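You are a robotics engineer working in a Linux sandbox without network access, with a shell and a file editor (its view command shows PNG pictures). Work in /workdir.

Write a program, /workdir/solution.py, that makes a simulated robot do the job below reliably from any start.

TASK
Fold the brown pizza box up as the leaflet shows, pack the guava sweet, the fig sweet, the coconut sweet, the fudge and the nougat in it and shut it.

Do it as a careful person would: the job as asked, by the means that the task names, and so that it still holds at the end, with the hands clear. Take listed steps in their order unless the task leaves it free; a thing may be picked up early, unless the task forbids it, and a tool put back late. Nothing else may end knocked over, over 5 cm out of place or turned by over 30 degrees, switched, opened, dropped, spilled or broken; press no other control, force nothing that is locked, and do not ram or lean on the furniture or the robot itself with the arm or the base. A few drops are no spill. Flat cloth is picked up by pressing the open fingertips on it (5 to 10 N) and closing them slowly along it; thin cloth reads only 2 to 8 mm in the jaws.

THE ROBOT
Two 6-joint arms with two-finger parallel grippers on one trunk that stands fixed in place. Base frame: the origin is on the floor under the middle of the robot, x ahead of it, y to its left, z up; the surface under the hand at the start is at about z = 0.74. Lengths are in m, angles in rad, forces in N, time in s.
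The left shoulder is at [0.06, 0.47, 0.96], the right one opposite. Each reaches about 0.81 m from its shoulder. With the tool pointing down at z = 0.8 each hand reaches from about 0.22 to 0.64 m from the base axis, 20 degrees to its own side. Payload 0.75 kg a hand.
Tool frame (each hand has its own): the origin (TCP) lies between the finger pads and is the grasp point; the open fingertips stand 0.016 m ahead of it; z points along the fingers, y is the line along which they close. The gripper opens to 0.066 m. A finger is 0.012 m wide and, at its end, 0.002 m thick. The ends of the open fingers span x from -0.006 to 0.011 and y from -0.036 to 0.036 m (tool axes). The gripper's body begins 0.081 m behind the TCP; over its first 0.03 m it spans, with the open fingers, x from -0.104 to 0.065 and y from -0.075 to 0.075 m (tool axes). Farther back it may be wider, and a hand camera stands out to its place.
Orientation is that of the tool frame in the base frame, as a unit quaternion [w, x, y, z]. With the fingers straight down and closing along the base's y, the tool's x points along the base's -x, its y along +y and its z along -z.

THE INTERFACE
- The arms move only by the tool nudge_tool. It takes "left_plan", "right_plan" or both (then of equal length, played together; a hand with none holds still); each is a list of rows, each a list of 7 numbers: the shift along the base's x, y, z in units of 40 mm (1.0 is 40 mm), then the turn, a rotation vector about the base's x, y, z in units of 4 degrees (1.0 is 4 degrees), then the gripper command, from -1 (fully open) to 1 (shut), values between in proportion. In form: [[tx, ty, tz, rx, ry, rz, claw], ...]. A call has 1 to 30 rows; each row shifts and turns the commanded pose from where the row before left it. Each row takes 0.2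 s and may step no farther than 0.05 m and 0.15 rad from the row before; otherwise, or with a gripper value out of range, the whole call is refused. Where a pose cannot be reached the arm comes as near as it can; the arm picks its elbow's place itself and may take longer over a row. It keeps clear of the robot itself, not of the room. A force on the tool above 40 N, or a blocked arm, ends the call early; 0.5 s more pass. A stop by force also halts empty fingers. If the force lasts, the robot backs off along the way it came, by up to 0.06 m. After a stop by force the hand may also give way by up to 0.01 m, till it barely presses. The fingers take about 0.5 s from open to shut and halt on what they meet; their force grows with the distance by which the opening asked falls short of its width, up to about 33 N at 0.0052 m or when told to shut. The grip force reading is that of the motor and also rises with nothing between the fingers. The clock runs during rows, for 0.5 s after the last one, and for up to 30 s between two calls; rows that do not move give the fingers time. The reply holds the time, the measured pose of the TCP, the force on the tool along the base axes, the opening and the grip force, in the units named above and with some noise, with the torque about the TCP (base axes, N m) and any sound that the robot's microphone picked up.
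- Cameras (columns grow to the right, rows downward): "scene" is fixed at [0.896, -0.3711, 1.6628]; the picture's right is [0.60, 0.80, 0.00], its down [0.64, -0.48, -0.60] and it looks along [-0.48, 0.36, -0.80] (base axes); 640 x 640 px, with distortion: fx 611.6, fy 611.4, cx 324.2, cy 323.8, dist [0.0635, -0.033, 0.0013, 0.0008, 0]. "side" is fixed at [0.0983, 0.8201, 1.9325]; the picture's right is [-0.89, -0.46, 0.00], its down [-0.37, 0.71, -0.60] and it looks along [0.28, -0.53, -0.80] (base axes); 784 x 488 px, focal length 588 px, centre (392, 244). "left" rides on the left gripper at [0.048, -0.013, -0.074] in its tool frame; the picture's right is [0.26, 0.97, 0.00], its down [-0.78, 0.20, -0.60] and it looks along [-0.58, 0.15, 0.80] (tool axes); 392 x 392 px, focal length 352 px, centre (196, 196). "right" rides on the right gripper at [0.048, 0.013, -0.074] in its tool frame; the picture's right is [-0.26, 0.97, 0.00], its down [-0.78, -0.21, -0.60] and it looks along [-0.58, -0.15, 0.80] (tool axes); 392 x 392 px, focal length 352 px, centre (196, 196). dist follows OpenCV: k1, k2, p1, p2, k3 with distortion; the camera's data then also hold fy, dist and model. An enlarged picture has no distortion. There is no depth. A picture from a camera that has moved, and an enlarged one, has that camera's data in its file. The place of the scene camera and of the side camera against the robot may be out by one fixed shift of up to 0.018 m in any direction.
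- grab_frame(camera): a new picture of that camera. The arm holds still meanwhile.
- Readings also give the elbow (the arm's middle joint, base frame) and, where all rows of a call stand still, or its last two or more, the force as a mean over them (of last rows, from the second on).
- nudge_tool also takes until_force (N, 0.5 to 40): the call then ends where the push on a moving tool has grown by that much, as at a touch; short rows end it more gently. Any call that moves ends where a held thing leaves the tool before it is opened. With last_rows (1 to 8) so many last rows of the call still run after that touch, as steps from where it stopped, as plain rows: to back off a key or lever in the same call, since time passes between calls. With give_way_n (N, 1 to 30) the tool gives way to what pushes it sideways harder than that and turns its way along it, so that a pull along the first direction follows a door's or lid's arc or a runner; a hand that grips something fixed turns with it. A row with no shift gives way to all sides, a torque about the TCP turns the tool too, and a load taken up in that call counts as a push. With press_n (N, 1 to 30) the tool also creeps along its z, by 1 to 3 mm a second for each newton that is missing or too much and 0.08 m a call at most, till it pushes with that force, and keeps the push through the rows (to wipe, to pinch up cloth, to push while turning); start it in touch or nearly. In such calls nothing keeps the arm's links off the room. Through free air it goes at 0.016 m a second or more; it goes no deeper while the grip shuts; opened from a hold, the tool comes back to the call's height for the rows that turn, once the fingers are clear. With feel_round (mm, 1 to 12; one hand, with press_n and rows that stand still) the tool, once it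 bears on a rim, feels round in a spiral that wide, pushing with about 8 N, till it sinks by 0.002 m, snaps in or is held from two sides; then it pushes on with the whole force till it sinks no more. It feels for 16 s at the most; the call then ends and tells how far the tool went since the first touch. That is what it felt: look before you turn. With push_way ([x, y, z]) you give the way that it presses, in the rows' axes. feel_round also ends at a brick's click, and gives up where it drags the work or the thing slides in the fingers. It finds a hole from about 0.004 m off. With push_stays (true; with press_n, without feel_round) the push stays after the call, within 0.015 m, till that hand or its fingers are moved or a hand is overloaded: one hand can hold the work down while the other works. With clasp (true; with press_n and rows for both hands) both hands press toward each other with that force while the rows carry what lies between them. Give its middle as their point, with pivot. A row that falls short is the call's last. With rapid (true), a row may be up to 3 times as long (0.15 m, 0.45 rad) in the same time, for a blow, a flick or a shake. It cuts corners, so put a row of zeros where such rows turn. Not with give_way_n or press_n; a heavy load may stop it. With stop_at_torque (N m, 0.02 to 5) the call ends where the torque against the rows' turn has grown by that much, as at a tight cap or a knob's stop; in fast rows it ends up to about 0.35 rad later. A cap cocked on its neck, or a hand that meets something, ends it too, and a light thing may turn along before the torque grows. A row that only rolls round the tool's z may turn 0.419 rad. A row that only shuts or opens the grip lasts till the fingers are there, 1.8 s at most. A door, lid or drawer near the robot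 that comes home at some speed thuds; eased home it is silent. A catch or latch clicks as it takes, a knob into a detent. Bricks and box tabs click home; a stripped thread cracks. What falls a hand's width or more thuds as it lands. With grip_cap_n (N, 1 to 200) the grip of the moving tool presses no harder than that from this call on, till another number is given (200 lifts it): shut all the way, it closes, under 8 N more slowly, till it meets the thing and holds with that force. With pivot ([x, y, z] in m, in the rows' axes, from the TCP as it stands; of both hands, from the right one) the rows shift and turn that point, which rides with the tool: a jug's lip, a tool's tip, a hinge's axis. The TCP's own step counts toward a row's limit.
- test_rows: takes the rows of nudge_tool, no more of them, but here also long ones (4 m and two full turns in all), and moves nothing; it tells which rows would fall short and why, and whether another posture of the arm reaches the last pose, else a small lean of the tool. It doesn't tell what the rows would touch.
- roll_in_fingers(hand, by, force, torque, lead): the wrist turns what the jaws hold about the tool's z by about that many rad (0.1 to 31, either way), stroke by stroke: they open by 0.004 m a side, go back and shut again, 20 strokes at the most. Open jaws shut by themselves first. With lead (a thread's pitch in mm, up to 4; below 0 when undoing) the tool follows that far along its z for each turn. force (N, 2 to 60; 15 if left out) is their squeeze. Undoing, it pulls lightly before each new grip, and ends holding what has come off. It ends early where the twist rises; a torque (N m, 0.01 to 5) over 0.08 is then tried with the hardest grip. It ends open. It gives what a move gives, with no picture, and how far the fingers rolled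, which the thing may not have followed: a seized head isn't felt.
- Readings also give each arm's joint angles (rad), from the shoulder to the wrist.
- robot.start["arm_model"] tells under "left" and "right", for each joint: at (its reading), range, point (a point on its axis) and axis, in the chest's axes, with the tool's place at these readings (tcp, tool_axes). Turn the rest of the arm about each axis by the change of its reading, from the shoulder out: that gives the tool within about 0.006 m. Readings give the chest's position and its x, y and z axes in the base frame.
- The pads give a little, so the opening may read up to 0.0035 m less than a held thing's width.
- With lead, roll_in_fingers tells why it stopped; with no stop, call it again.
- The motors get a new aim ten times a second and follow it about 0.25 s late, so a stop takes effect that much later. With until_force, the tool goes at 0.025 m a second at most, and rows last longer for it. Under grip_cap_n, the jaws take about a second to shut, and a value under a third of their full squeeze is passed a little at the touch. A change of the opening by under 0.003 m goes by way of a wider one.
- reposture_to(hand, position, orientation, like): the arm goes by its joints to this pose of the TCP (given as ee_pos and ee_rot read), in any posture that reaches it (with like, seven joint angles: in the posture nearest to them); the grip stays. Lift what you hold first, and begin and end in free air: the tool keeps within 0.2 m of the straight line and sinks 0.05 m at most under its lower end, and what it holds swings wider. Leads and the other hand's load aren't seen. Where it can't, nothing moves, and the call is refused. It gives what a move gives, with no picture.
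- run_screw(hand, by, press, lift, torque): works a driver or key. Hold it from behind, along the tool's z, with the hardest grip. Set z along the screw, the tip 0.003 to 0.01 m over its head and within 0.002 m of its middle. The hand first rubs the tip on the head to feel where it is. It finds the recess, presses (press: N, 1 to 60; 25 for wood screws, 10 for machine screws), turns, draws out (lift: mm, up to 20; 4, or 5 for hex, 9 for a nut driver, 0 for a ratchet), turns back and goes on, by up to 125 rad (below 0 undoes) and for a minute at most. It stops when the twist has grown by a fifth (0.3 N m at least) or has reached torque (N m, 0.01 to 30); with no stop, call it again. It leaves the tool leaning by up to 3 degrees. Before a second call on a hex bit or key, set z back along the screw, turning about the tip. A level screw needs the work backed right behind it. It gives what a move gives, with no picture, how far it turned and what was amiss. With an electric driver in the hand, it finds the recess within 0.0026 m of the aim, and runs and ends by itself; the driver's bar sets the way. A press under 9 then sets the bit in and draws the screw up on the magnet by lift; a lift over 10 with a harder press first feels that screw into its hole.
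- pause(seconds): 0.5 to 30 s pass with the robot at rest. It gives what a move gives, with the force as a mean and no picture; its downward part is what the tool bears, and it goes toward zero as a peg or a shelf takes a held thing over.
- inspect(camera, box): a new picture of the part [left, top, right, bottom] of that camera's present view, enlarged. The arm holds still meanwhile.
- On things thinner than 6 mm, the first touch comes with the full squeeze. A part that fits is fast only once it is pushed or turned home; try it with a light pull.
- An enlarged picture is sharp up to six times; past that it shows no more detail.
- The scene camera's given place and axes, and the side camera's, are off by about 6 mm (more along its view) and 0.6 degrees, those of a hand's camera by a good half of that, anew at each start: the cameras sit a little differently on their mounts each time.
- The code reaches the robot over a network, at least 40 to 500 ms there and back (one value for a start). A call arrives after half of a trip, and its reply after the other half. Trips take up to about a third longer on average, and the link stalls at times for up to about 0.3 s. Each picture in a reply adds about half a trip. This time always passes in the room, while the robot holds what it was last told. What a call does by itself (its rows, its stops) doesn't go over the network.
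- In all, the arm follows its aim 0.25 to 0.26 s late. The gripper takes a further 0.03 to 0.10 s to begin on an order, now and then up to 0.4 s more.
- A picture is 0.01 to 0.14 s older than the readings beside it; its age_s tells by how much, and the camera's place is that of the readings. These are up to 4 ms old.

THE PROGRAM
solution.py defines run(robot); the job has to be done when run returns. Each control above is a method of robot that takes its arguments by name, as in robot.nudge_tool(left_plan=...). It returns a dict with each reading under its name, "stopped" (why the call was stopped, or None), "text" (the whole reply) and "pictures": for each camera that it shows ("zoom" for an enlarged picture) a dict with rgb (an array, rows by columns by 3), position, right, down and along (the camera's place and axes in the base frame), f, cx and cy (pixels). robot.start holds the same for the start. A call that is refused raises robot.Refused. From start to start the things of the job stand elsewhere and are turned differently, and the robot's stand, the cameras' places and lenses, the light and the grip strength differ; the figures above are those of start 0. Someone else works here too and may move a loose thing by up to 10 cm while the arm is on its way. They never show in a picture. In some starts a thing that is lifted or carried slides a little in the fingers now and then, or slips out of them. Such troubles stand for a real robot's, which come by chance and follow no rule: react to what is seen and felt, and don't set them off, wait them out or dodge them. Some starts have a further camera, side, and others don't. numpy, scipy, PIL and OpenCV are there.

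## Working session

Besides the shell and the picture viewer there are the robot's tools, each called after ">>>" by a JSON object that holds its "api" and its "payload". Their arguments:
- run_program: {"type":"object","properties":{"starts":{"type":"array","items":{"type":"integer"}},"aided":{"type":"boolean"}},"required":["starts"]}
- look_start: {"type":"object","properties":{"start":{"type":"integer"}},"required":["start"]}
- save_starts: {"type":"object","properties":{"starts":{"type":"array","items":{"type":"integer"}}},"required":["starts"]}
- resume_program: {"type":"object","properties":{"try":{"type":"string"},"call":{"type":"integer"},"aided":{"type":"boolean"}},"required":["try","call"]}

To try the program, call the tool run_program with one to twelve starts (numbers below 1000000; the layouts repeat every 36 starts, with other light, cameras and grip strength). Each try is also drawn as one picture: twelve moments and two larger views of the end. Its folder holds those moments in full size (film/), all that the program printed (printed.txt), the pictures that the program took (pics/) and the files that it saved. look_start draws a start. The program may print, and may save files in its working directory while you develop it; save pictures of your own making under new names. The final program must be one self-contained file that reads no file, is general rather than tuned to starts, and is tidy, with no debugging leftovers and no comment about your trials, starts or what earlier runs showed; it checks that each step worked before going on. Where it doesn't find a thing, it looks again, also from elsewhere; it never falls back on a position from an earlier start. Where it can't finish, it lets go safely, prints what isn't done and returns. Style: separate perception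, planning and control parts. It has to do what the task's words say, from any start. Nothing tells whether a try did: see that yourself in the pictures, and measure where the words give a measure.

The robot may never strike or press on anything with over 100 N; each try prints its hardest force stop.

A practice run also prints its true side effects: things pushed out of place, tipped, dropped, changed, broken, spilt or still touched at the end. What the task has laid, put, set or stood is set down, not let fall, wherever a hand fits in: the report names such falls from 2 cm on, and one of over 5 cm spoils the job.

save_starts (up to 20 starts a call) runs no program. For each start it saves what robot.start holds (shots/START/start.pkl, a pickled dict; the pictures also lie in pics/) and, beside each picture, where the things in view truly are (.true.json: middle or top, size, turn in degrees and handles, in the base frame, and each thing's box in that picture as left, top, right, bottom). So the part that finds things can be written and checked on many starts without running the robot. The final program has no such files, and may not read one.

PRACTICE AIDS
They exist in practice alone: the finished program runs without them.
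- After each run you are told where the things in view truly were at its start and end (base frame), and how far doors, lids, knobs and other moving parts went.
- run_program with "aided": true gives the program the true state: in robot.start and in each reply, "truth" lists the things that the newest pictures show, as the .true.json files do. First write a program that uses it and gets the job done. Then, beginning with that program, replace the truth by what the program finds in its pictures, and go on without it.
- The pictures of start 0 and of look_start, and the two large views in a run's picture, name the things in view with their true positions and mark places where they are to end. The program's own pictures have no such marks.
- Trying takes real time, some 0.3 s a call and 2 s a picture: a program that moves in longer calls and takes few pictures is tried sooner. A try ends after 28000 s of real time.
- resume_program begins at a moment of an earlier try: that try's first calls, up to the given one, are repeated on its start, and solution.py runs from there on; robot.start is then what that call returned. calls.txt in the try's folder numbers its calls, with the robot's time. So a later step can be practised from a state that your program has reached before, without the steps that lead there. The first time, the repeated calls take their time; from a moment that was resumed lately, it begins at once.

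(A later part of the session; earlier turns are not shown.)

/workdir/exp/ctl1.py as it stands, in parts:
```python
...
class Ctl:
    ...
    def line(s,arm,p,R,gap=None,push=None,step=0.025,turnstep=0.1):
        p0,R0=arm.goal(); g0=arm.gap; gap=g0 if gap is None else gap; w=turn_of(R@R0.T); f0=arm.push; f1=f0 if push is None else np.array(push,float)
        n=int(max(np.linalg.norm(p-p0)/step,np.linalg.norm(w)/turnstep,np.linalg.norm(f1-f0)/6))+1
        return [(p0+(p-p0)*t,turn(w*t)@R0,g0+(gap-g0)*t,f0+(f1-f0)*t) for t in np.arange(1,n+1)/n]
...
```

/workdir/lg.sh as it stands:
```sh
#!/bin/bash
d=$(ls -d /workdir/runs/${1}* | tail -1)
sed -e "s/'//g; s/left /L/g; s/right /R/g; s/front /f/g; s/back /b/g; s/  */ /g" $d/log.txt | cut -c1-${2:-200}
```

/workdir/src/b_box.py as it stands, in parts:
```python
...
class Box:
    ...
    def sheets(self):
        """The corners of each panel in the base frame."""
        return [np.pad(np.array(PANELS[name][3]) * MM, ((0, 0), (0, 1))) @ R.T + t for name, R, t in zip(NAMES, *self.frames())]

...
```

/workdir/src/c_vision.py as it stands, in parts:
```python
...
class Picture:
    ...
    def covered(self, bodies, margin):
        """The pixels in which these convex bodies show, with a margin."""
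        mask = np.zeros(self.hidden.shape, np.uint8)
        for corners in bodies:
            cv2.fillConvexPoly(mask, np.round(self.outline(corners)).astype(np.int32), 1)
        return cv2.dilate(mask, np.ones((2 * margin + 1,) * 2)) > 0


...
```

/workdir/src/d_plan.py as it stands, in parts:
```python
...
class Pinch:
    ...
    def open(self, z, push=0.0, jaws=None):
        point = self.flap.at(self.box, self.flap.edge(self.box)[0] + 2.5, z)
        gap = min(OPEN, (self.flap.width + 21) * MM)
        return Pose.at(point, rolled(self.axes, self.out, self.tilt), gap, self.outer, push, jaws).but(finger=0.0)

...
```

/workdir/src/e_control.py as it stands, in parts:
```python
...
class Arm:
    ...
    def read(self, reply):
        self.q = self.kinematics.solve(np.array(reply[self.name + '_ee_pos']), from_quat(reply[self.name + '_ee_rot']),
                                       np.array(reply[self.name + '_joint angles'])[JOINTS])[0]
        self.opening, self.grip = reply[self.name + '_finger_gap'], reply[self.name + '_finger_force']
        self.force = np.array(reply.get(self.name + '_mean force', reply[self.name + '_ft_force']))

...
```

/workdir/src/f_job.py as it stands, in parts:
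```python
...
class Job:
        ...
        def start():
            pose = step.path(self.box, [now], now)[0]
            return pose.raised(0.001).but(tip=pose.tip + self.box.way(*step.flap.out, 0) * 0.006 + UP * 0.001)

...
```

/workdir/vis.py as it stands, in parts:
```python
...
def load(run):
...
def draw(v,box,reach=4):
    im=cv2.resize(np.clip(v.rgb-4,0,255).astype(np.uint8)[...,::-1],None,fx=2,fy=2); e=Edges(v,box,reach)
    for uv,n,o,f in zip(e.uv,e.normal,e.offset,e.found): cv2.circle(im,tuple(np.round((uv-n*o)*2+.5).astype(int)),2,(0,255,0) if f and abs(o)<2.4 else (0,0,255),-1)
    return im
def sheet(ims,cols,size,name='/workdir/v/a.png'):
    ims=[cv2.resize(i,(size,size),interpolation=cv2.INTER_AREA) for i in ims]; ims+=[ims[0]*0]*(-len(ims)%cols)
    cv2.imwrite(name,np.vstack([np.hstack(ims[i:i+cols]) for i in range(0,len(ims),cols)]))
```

```bash
cd /workdir; ./lg.sh 033_start45 130 | head -42; echo ------; ./lg.sh 033_start65 130 | head -60
```

```text
SURVEY #39 t66 at 429,93,175 err -4,3,0
 gua 371,389,120 h26 err -4,-1,-4 | fig 531,349,151 h28 err -3,1,5 | coc 471,501,0 h22 err -5,0,0 | fud 361,-459,133 h24 err 6,0,2
MARK survey 39
 drag to at 390,50,180 err -10,-5,3
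 ov #47 t84 at 404,55,177 err 1,0,1 sh0.90 
 drag to at 390,50,180 err -5,1,2
 ov #53 t94 at 394,50,178 err 1,1,0 sh0.81 
 look LS 13(12)
 ov #78 t151 at 390,49,179 err 1,0,0 sh0.74 LS 89(91) LFE -36(-35) LBE -38(-35)
MARK Fold Lside 78
 look RS 15(14)
 ov #103 t209 at 394,50,179 err 1,-0,0 sh0.77 RS 89(90) RFE -29(-30) RBE -32(-30)
MARK Fold Rside 103
 ov #113 t233 at 394,50,179 err 0,1,0 sh0.79 LS 81(82) LBE 90(90)
MARK Tuck Lbear 113
 ov #123 t257 at 394,50,179 err 1,1,0 sh0.77 RS 79(81) RBE 91(92)
MARK Tuck Rbear 123
 ov #132 t279 at 393,50,179 err 1,0,0 sh0.74 LS 76(79) LFE 89(89)
MARK Tuck Lfear 132
 ov #142 t303 at 393,50,179 err 1,1,0 sh0.75 RS 75(80) RFE 91(91)
MARK Tuck Rfear 142
 ov #152 t326 at 392,50,180 err 1,-0,1 sh0.71 LS 91(91)
MARK True Lside 152
 ov #162 t349 at 393,50,179 err 1,1,0 sh0.71 RS 89(91)
MARK True Rside 162
 look IW 8(10)
 look IW 10(10)
 look IW 23(22)
 rolled 89/8/136
 STOP #209 row 4 (Lhand): the arm was blocked (hand on something outside); the co
 SETBACK #209 t454 stopped in row 4 (Lhand): the arm was blocked (hand on s [go, play, play]
 ov #215 t462 at 367,88,153 err 1,1,0 sh0.60 FW 48(49) WT 57(3) IW 21(80)
 drag to at 378,90,180 err 5,-3,16
 ov #221 t476 at 373,94,164 err 1,1,-0 sh0.58 
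 drag to at 378,90,180 err 2,-0,11
 ov #229 t490 at 377,93,170 err -0,1,1 sh0.57 
 drag to at 378,90,180 err -1,1,7
 ov #235 t500 at 379,90,173 err -0,1,0 sh0.58 
 rolled 77/5/118
 ov #246 t528 at 366,126,156 err 1,2,1 sh0.56 FW 48(49) WT 30(3) IW 66(80)
 sight #249 t536 gua 371,390,124 h26 err -4,-0,-0 l 1 0 
 put gua 423,400,2 h26 err -3,-1,2 off 3
------
SURVEY #39 t70 at 362,17,173 err -2,0,-1
 gua 215,201,161 h26 err 2,-0,2 | fig 332,359,38 h28 err 2,1,1 | coc 417,282,23 h22 err 1,2,1 | fud 419,-454,26 h24 err 1,-1,1 | n
MARK survey 39
 sight #42 t82 gua 215,202,159 h26 err 1,1,0 l 1 0 flip
 TEXT #44 Lhand out of reach, approached as far as the arm can: row 2 (row 2: the arm would meet the robots body; short by 0.006 m
 SETBACK #44 t86 a hand fell short [g, carry, take, move, play, play]
 sight #50 t93 gua 215,203,159 h26 err 2,1,-0 l 1 0 flip
 TEXT #53 Lhand out of reach, approached as far as the arm can: row 2 (row 2: the arm would meet the robots body; short by 0.004 m
 SETBACK #53 t98 a hand fell short [g, carry, take, move, play, play]
 sight #59 t106 gua 215,203,160 h26 err 1,1,1 l 1 0 flip
 TEXT #63 Lhand out of reach, approached as far as the arm can: row 2 (row 2: the arm would meet the robots body; short by 0.007 m
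 SETBACK #63 t112 a hand fell short [g, carry, take, move, play, play]
 sight #69 t120 gua 215,202,160 h26 err 2,1,1 l 1 0 flip
 TEXT #72 Lhand out of reach, approached as far as the arm can: row 3 (row 3: the arm would meet the robots body; short by 0.005 m
 SETBACK #72 t125 a hand fell short [g, carry, take, move, play, play]
 sight #79 t143 coc 417,280,22 h22 err 2,-1,0 l 1 0 
 put coc 424,430,179 h22 err 4,0,-1 off 4
 ov #93 t170 at 362,18,173 err 0,1,-1 sh0.85 
 drag to at 382,40,180 err -1,-0,3
 ov #101 t182 at 384,42,177 err 1,1,-0 sh0.83 
 sight #105 t191 gua 215,203,160 h26 err 1,1,1 l 1 0 flip
 TEXT #108 Lhand out of reach, approached as far as the arm can: row 3 (row 3: the arm would meet the robots body; short by 0.008 
 SETBACK #108 t196 a hand fell short [g, carry, take, move, play, play]
 sight #113 t203 gua 215,203,159 h26 err 2,1,0 l 1 0 flip
 TEXT #115 Lhand out of reach, approached as far as the arm can: row 2 (row 2: the arm would meet the robots body; short by 0.005 
 SETBACK #115 t206 a hand fell short [g, carry, take, move, play, play]
 sight #121 t214 gua 215,202,160 h26 err 1,1,1 l 1 0 flip
 TEXT #124 Lhand out of reach, approached as far as the arm can: row 3 (row 3: the arm would meet the robots body; short by 0.005 
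 SETBACK #124 t219 a hand fell short [g, carry, take, move, play, play]
 sight #131 t228 gua 215,202,159 h26 err 1,1,0 l 1 0 flip
 TEXT #134 Lhand out of reach, approached as far as the arm can: row 3 (row 3: the arm would meet the robots body; short by 0.007 
 SETBACK #134 t234 a hand fell short [g, carry, take, move, play, play]
 ov #140 t243 at 383,42,177 err 1,1,-0 sh0.85 
 look LS 19(13)
 ov #165 t300 at 374,46,179 err 0,1,0 sh0.80 LS 90(92) LFE -38(-38) LBE -35(-38)
MARK Fold Lside 165
 sight #169 t310 gua 215,203,159 h26 err 2,1,-0 l 1 0 flip
 TEXT #171 Lhand out of reach, approached as far as the arm can: row 2 (row 2: the arm would meet the robots body; short by 0.005 
 SETBACK #171 t313 a hand fell short [g, carry, take, move, play, play]
 sight #178 t322 gua 214,203,160 h26 err 1,1,1 l 1 0 flip
 TEXT #180 Lhand out of reach, approached as far as the arm can: row 2 (row 2: the arm would meet the robots body; short by 0.008 
 SETBACK #180 t326 a hand fell short [g, carry, take, move, play, play]
 sight #187 t335 gua 215,203,159 h26 err 2,2,0 l 1 0 flip
 TEXT #190 Lhand out of reach, approached as far as the arm can: row 2 (row 2: the arm would meet the robots body; short by 0.006 
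 SETBACK #190 t340 a hand fell short [g, carry, take, move, play, play]
 sight #196 t348 gua 215,203,159 h26 err 2,1,0 l 1 0 flip
 TEXT #199 Lhand out of reach, approached as far as the arm can: row 3 (row 3: the arm would meet the robots body; short by 0.007 
 SETBACK #199 t353 a hand fell short [g, carry, take, move, play, play]
 ov #205 t362 at 374,46,179 err 0,1,0 sh0.81 
 drag to at 386,90,180 err -1,2,0
 ov #213 t375 at 388,89,179 err 1,1,-1 sh0.84 
 sight #217 t384 gua 214,203,160 h26 err 2,1,-0 l 1 0 flip
 TEXT #220 Lhand out of reach, approached as far as the arm can: row 2 (row 2: the arm would meet the robots body; short by 0.007 
 SETBACK #220 t389 a hand fell short [g, carry, take, move, play, play]
 sight #226 t396 gua 214,203,161 h26 err 1,1,1 l 1 0 flip
 TEXT #229 Lhand out of reach, approached as far as the arm can: row 2 (row 2: the arm would meet the robots body; short by 0.005 
 SETBACK #229 t401 a hand fell short [g, carry, take, move, play, play]
 sight #236 t410 gua 214,203,161 h26 err 2,1,1 l 1 0 flip
 TEXT #239 Lhand out of reach, approached as far as the arm can: row 2 (row 2: the arm would meet the robots body; short by 0.008 
 SETBACK #239 t415 a hand fell short [g, carry, take, move, play, play]
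```

```bash
cd /workdir; cat vis.py; ls runs/033_start48 runs/033_start48/pics | head -60; nproc; free -g
```

```text
"""loads stored hand pictures as views"""
import os,glob,time; os.makedirs('/tmp/fake',exist_ok=True); os.chdir('/tmp/fake')
for f in('a_base','b_box','c_vision','d_plan','d_steps','e_control','f_job'): exec(open('/workdir/src/%s.py'%f).read())
import pickle
np.set_printoptions(precision=1,suppress=True,linewidth=200)
def load(run):
    k=int(run.split('start')[1]); start=pickle.load(open(f'/workdir/shots/{k%36}/start.pkl','rb')); arms={h:Arm(h,start) for h in('left','right')}; out=[]
    for s in pickle.load(open(f'/workdir/runs/{run}/shots.pkl','rb')):
        if 'box' not in s or 'cal' not in s: continue
        h=list(s['pics'])[0]; d=dict(s['pics'][h]); d['rgb']=cv2.imdecode(d['rgb'],1); a=arms[h]; a.read(s['reply'])
        c=Calibration(a.kinematics); c.values=s['cal'][h]; v=HandView(d,c,a.q,a.opening); v.n=s['n']; v.hand=h
        if out and out[-1]['n']==s['n']-1 and out[-1]['tag']==s['tag'].strip(): out[-1]['views'].append(v); out[-1]['n']=s['n']; out[-1]['truth']=s['truth']
        else: out.append(dict(n=s['n'],tag=s['tag'].strip(),views=[v],box=Box(0,0,0,0).changed(s['box']),prior=Box(0,0,0,0).changed(s['prior']),truth=s['truth']))
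    return out
def draw(v,box,reach=4):
    im=cv2.resize(np.clip(v.rgb-4,0,255).astype(np.uint8)[...,::-1],None,fx=2,fy=2); e=Edges(v,box,reach)
    for uv,n,o,f in zip(e.uv,e.normal,e.offset,e.found): cv2.circle(im,tuple(np.round((uv-n*o)*2+.5).astype(int)),2,(0,255,0) if f and abs(o)<2.4 else (0,0,255),-1)
    return im
def sheet(ims,cols,size,name='/workdir/v/a.png'):
    ims=[cv2.resize(i,(size,size),interpolation=cv2.INTER_AREA) for i in ims]; ims+=[ims[0]*0]*(-len(ims)%cols)
    cv2.imwrite(name,np.vstack([np.hstack(ims[i:i+cols]) for i in range(0,len(ims),cols)]))
runs/033_start48:
calls.txt
film
film.png
log.txt
pics
printed.txt
shots.pkl
solution.py
state.pkl

runs/033_start48/pics:
000_left.json
000_left.png
000_right.json
000_right.png
000_scene.json
000_scene.png
000_side.json
000_side.png
002_left.json
002_left.png
003_right.json
003_right.png
007_left.json
007_left.png
008_right.json
008_right.png
010_left.json
010_left.png
011_right.json
011_right.png
015_left.json
015_left.png
016_right.json
016_right.png
018_left.json
018_left.png
019_right.json
019_right.png
022_left.json
022_left.png
023_right.json
023_right.png
025_left.json
025_left.png
027_right.json
027_right.png
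029_left.json
029_left.png
030_right.json
030_right.png
033_left.json
033_left.png
034_right.json
034_right.png
037_left.json
037_left.png
038_right.json
038_right.png
2
               total        used        free      shared  buff/cache   available
Mem:               3           0           3           0           0           3
Swap:              0           0           0
```

```bash
cd /workdir; sed -n 243,275p runs/033_start36/calls.txt | cut -c1-200; cat fake.py | head -80
```

```text
243 561.5 s nudge_tool
244 563.1 s nudge_tool
245 563.4 s grab_frame
246 565.1 s nudge_tool
247 571.5 s nudge_tool
248 574.6 s nudge_tool
249 577.3 s nudge_tool
250 578.8 s nudge_tool
251 580.6 s nudge_tool
252 580.9 s grab_frame
253 583.2 s nudge_tool
254 583.5 s grab_frame
255 586.4 s nudge_tool
256 588.0 s nudge_tool
257 589.7 s nudge_tool
258 590.0 s grab_frame
259 591.7 s nudge_tool
260 597.5 s nudge_tool
261 600.3 s nudge_tool
262 603.2 s nudge_tool
263 604.7 s nudge_tool
264 606.5 s nudge_tool
265 606.9 s grab_frame
266 609.4 s nudge_tool
267 609.7 s grab_frame
268 612.7 s nudge_tool
269 614.3 s nudge_tool
270 614.6 s grab_frame
271 616.4 s nudge_tool
272 622.2 s nudge_tool
273 625.0 s nudge_tool
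274 627.5 s nudge_tool
275 628.9 s nudge_tool
"""dry run of solution.py against an ideal kinematic robot (catches crashes and reach problems)"""
import sys,os,pickle,numpy as np
D='/tmp/fake/'+sys.argv[1]; os.makedirs(D,exist_ok=True); src=open('/workdir/solution.py').read(); os.chdir(D)
G={'__name__':'sol'}; exec(compile(src,'solution.py','exec'),G)
G['FAKE']=True; G['Arm'].STIFFNESS=G['Arm'].STIFFNESS*1e6; G['Arm'].FRICTION=G['Arm'].FRICTION*0; G['Arm'].SAG=G['Arm'].SAG*0
from scipy.spatial import cKDTree
def cuboid(lo,hi,step=8):
    g=np.stack(np.meshgrid(*[np.linspace(a,b,int((b-a)/step)+2) for a,b in zip(lo,hi)],indexing='ij'),-1).reshape(-1,3)
    return g[(np.isclose(g,lo)|np.isclose(g,hi)).any(1)]/1000
def body(h,gap):
    c=-14 if h=='left' else 14; g=gap*500
    parts=dict(rails=cuboid((-30,-75,-100),(30,75,-81)),blob=cuboid((-104,-21,-135),(-30,21,-85)),cube=cuboid((43,c-11,-93),(65,c+11,-71),5),wrist=cuboid((-30,-30,-220),(30,30,-100),12),
      carriage=np.r_[cuboid((-16,g,-81),(24,g+26,-53)),cuboid((-16,-g-26,-81),(24,-g,-53))],finger=(G['finger_outline'](gap,(-1,1))+G['TIP'])[::3])
    return np.concatenate(list(parts.values())),np.concatenate([[k]*len(v) for k,v in parts.items()])
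def check(s,worst):
    P={}
    for h in s.K:
        arm=G['JOB'].hands.arms[h]; p,R=s.K[h].pose(s.q[h]+arm.calibration.joint_errors(s.q[h])); pts,names=body(h,s.r[h+'_finger_gap']); P[h]=(p+pts@R.T,names)
    def note(key,d,limit):
        if d<limit and d<worst.get(key,9): worst[key]=d
    d,i=cKDTree(P['left'][0]).query(P['right'][0]); k=d.argmin(); note('hands %s-%s'%(P['left'][1][i[k]],P['right'][1][k]),d[k],0.02)
    R,t=G['JOB'].box.frames()
    for h,(X,names) in P.items(): note(h+' leaflet',G['JOB'].room.from_leaflet(X),0.004)
    for h,(X,names) in P.items():
        d=np.maximum(X[:,0]-0.18,np.maximum(X[:,2]-0.833,0.79-X[:,2])); k=d.argmin(); note('%s %s-platform'%(h,names[k]),d[k],0.012)
        m=names!='finger'; note(h+' body-table',X[m,2].min()-0.74,0.030)
        note(h+' reach',0.606-np.linalg.norm(s.K[h].chain(s.q[h])[2][4]-G['SHOULDERS'][h]),0.025)
        for n,name in enumerate(G['NAMES']):
            L=(X[m]-t[n])@R[n]; on=G['SHEET'].panel_at(L[:,:2])==n
            if on.any(): k=np.abs(L[on,2]).argmin(); note('%s %s-%s'%(h,names[m][on][k],name),abs(L[on,2][k]),0.008)
class Fake:
    class Refused(Exception): pass
    def __init__(s,k):
        s.start=pickle.load(open(f'/workdir/shots/{k}/start.pkl','rb')); s.r={a:b for a,b in s.start.items()}; s.t=0
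        s.K={h:G['Kinematics'](s.start['arm_model'][h],np.array([0,0,.96])) for h in('left','right')}
        s.q={h:np.array(s.start[h+'_joint angles'])[G['JOINTS']] for h in s.K}; s.cmd={h:s.K[h].pose(s.q[h]) for h in s.K}
        if len(sys.argv)>2:
            st=pickle.load(open(f'/workdir/runs/{sys.argv[2]}/state.pkl','rb'))[int(sys.argv[3])]['job']['hands']['arms']
            for h in s.K: s.q[h]=st[h]['aim']; s.cmd[h]=s.K[h].pose(s.q[h])
            old=G['Spy'].resume
            def resume(spy,*a):
                j=old(spy,*a)
                for h,arm in j.hands.arms.items(): arm.command=s.cmd[h]; arm.friction=arm.friction*0; arm.bias=arm.bias*0
                return j
            G['Spy'].resume=resume
    def out(s,pics={}):
        r=dict(s.r,stopped=None,text='cli'+'ck'*any(x.name=='persist' for x in __import__('traceback').extract_stack()),pictures=pics,time=s.t)
        for h in s.K:
            p,R=s.K[h].pose(s.q[h]); r[h+'_ee_pos']=p; r[h+'_ee_rot']=G['to_quat'](R); r[h+'_joint angles']=np.insert(s.q[h],2,0)
        return r
    def nudge_tool(s,**k):
        worst={}
        for i in range(max(len(k.get(h+'_plan',[])) for h in s.K)):
            if i%2 and G['JOB'].room is not None: check(s,worst)
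            for h in [h for h in s.K if h+'_plan' in k]:
                row=k[h+'_plan'][i]
                p,R=s.cmd[h]; s.cmd[h]=(p+np.array(row[:3])*.04,G['turn'](np.array(row[3:6])*4*np.pi/180)@R); q=s.K[h].solve(*s.cmd[h],s.q[h])[0]
                if abs(q[4])<0.2 or np.abs(q-s.q[h]).max()>0.35: G['log']('SING/JUMP',h,(q*100).round())
                s.q[h]=q; s.r[h+'_finger_gap']=max((1-row[6])*.033,s.width)
        now={a:round(b*1000) for a,b in worst.items()}; worst={a:b for a,b in worst.items() if now[a]<getattr(s,'seen',{}).get(a,99)}; s.seen=now
        if worst: G['log']('NEAR',G['SPY'].n+1,'>'.join([x.name for x in __import__('traceback').extract_stack() if x.name in vars(G['Job']) and x.name not in('run','perform','attempt')][-2:]),{a:round(b*1000) for a,b in worst.items()})
        s.t+=0.7+0.2*max(len(k.get(h+'_plan',[])) for h in s.K); return s.out()
    def grab_frame(s,camera):
        d=dict(s.start['pictures'][camera]); d['rgb']=d['rgb']*0
        if camera in s.K:
            p0,R0=np.array(s.start[camera+'_ee_pos']),G['from_quat'](s.start[camera+'_ee_rot']); p,R=s.K[camera].pose(s.q[camera])
            d['position']=p+R@R0.T@(d['position']-p0)
            for a in('right','down','along'): d[a]=R@R0.T@d[a]
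        s.t+=0.3; return dict(text='',stopped=None,pictures={camera:d})
    def inspect(s,**k): return dict(text='',stopped=None,pictures={})
    def test_rows(s,**k): return dict(text='',stopped=None,pictures={})
    def pause(s,**k): return s.out()
    def reposture_to(s,**k): return s.out()
K=int(sys.argv[1]); f=Fake(K); L=pickle.load(open('/workdir/layouts.pkl','rb'))[K]; DEG=np.pi/180; J=G['Job']; WORLD={}
def survey(j):
    T=L['brown pizza box']; j.box=G['Box'](*T['centre'][:2],0.74,T['yaw']*DEG)
    for n in G['SWEETS']: j.sweets[n]=WORLD[n]=G['Sweet'](n,[*L[n]['centre'][:2],0.74],L[n]['yaw']*DEG,L[n]['size'])
    fixed=[G['Picture'](d) for n,d in f.start['pictures'].items()]
    j.views_from({h:G['looking_at'](h,np.r_[0.38,0,0.74],0.24,90) for h in j.arms},0.2)
    for pair in zip(*(G['survey_poses'](j.box,h) for h in j.arms)): j.views_from(dict(zip(j.arms,pair)),0)
```

```bash
cd /workdir; cat > /tmp/a.py <<'E'
exec(open('/workdir/vis.py').read())
L=load('033_start36'); ims=[]
for s in L:
    if 242<s['n']<275:
        print(s['n'],s['tag'],len(s['views']),[v.hand for v in s['views']])
        for v in s['views']: ims.append(draw(v,s['box']))
L=load('033_start48')
for s in L:
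    if s['n']==107:
        for v in s['views']: ims.append(draw(v,s['box']))
sheet(ims[:4]+ims[-2:],3,420)
E
python3 /tmp/a.py
```

```text
245 look 1 ['right']
252 look 1 ['right']
254 look 1 ['right']
258 look 1 ['right']
265 look 1 ['right']
267 look 1 ['right']
270 look 1 ['right']
```

View /workdir/v/a.png

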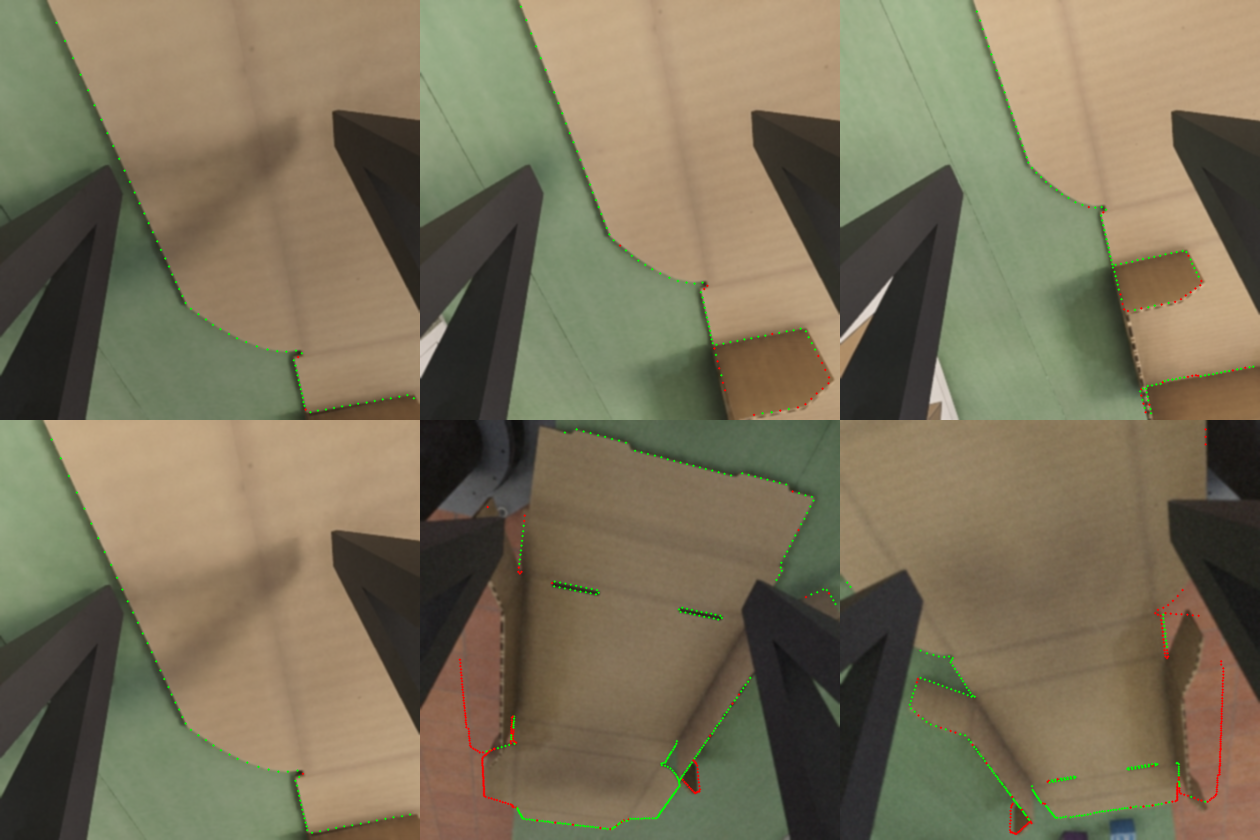

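```bash
cd /workdir; cat > /tmp/a.py <<'E'
exec(open('/workdir/vis.py').read())
ims=[]
for k in range(36):
    s=pickle.load(open(f'/workdir/shots/{k}/start.pkl','rb'))
    ims.append(np.ascontiguousarray(s['pictures']['scene']['rgb'][...,::-1]))
sheet(ims,9,140)
E
python3 /tmp/a.py; sed -n 80,140p fake.py
```

```text
    for pair in zip(*(G['survey_poses'](j.box,h) for h in j.arms)): j.views_from(dict(zip(j.arms,pair)),0)
    j.scan(); g=G['Ground'](fixed,j.box,j.sweets.values()); xy=G['PLAN'].xy
    x0=float(os.environ.get('LEAF',0.53)); g.headroom=np.maximum(x0-xy[...,0],np.abs(xy[...,1])-0.25); g.room=np.minimum(g.headroom,xy[...,0]-float(os.environ.get('EDGE',0.2)))
    j.room=G['Room'](g)
J.survey=survey
def measure(views,box,choices,wide=False):
    if choices and len(choices[0])==16: n=list(choices[0][0])[0]; return box.changed({n:16*DEG})
    return box
G.update(measure=measure,track=lambda v,b,*a:b,share=lambda *a:0.8,agreement=lambda *a:(100,100),find_sweet=lambda v,n,b,near=None:WORLD[n])
G['Hands'].view=lambda s,arm:None
_put=J.put
def put(j,grip,placed): f.width=placed.size[grip.across]; _put(j,grip,placed); WORLD[placed.name]=placed; f.width=0
_take=J.take
def take(j,name,grip): f.width=j.sweets[name].size[grip.across]; _take(j,name,grip)
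_pinch=J.pinch
def pinch(j,*a): f.width=0.055; _pinch(j,*a); f.width=0
J.put,J.take,J.pinch=put,take,pinch; f.width=0
try: G['run'](f)
finally:
    G['LOG'].flush()
    for l in open(f'log.txt'):
        if l.startswith(('NEAR','SING',' SETB',' drag','END','STOPPED','CRASH')) or (os.environ.get('V') and not l.startswith((' ov','  look'))): print(l.strip().replace("'","")[:170])
    print('time',f.t,'calls',G['SPY'].n)
```

View /workdir/v/a.png

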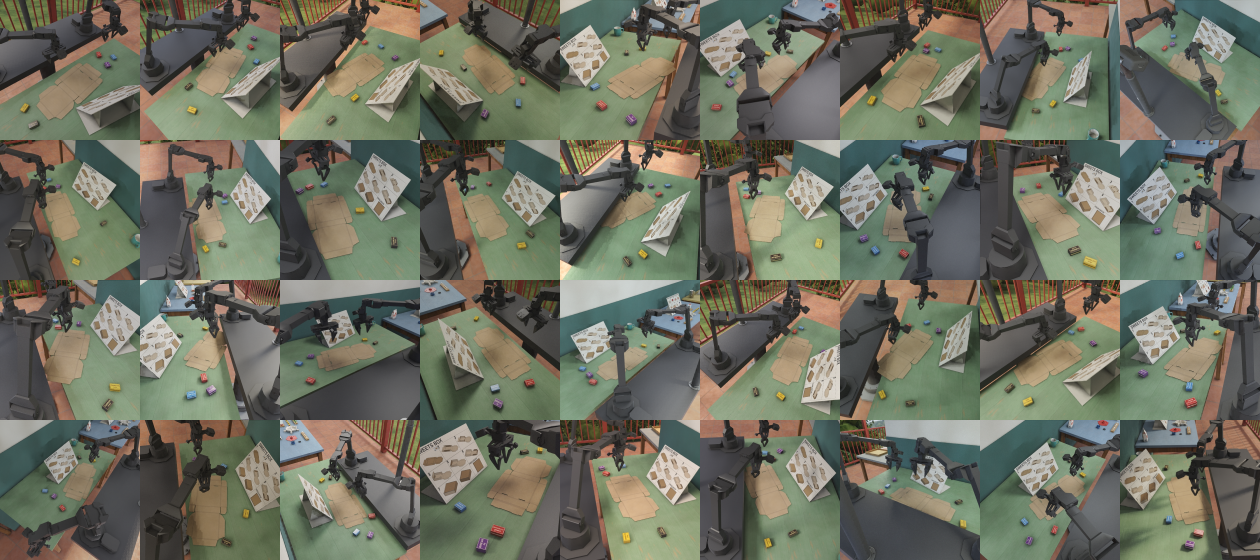

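```bash
cd /workdir; cat > /tmp/a.py <<'E'
exec(open('/workdir/vis.py').read())
im=np.full((600,1200,3),255,np.uint8)
for j,run in enumerate(['033_start48','033_start36','033_start58','033_start66','033_start45','033_start65']):
    L=[s for s in load(run) if s['tag']=='overview'][:9]
    for s in L:
        for v in s['views']:
            on=cv2.erode(v.covered(s['box'].sheets()[:1],0).astype(np.uint8)|v.covered(s['box'].sheets()[1:],0).astype(np.uint8),np.ones((15,15)))>0
            off=~v.covered(s['box'].sheets(),25)&~v.fingers&(v.redness>0.1)
            for m,col in((on&~v.fingers&(v.redness>0.03),(255,0,0)),(off,(0,0,255))):
                if run=='033_start48' and s['n']>100 and col[0]: continue
                t=v.tint[m][::40]; 
                x=(t[:,0]*400).astype(int)+400*(j%3); y=(150-t[:,1]*300).astype(int)+300*(j//3); ok=(t[:,0]>0)&(t[:,0]<1)&(abs(t[:,1])<0.49)
                im[y[ok],x[ok]]=col
for j in range(6):
    o=np.array([400*(j%3),300*(j//3)])
    for a in np.arange(0,1,0.1): cv2.line(im,tuple(o+[int(a*400),0]),tuple(o+[int(a*400),300]),(200,200,200))
    for a in np.arange(0,300,30): cv2.line(im,tuple(o+[0,a]),tuple(o+[400,a]),(0,0,0) if a in(0,150) else (200,200,200))
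cv2.imwrite('/workdir/v/a.png',im)
E
python3 /tmp/a.py
```

```text
(no output)
```

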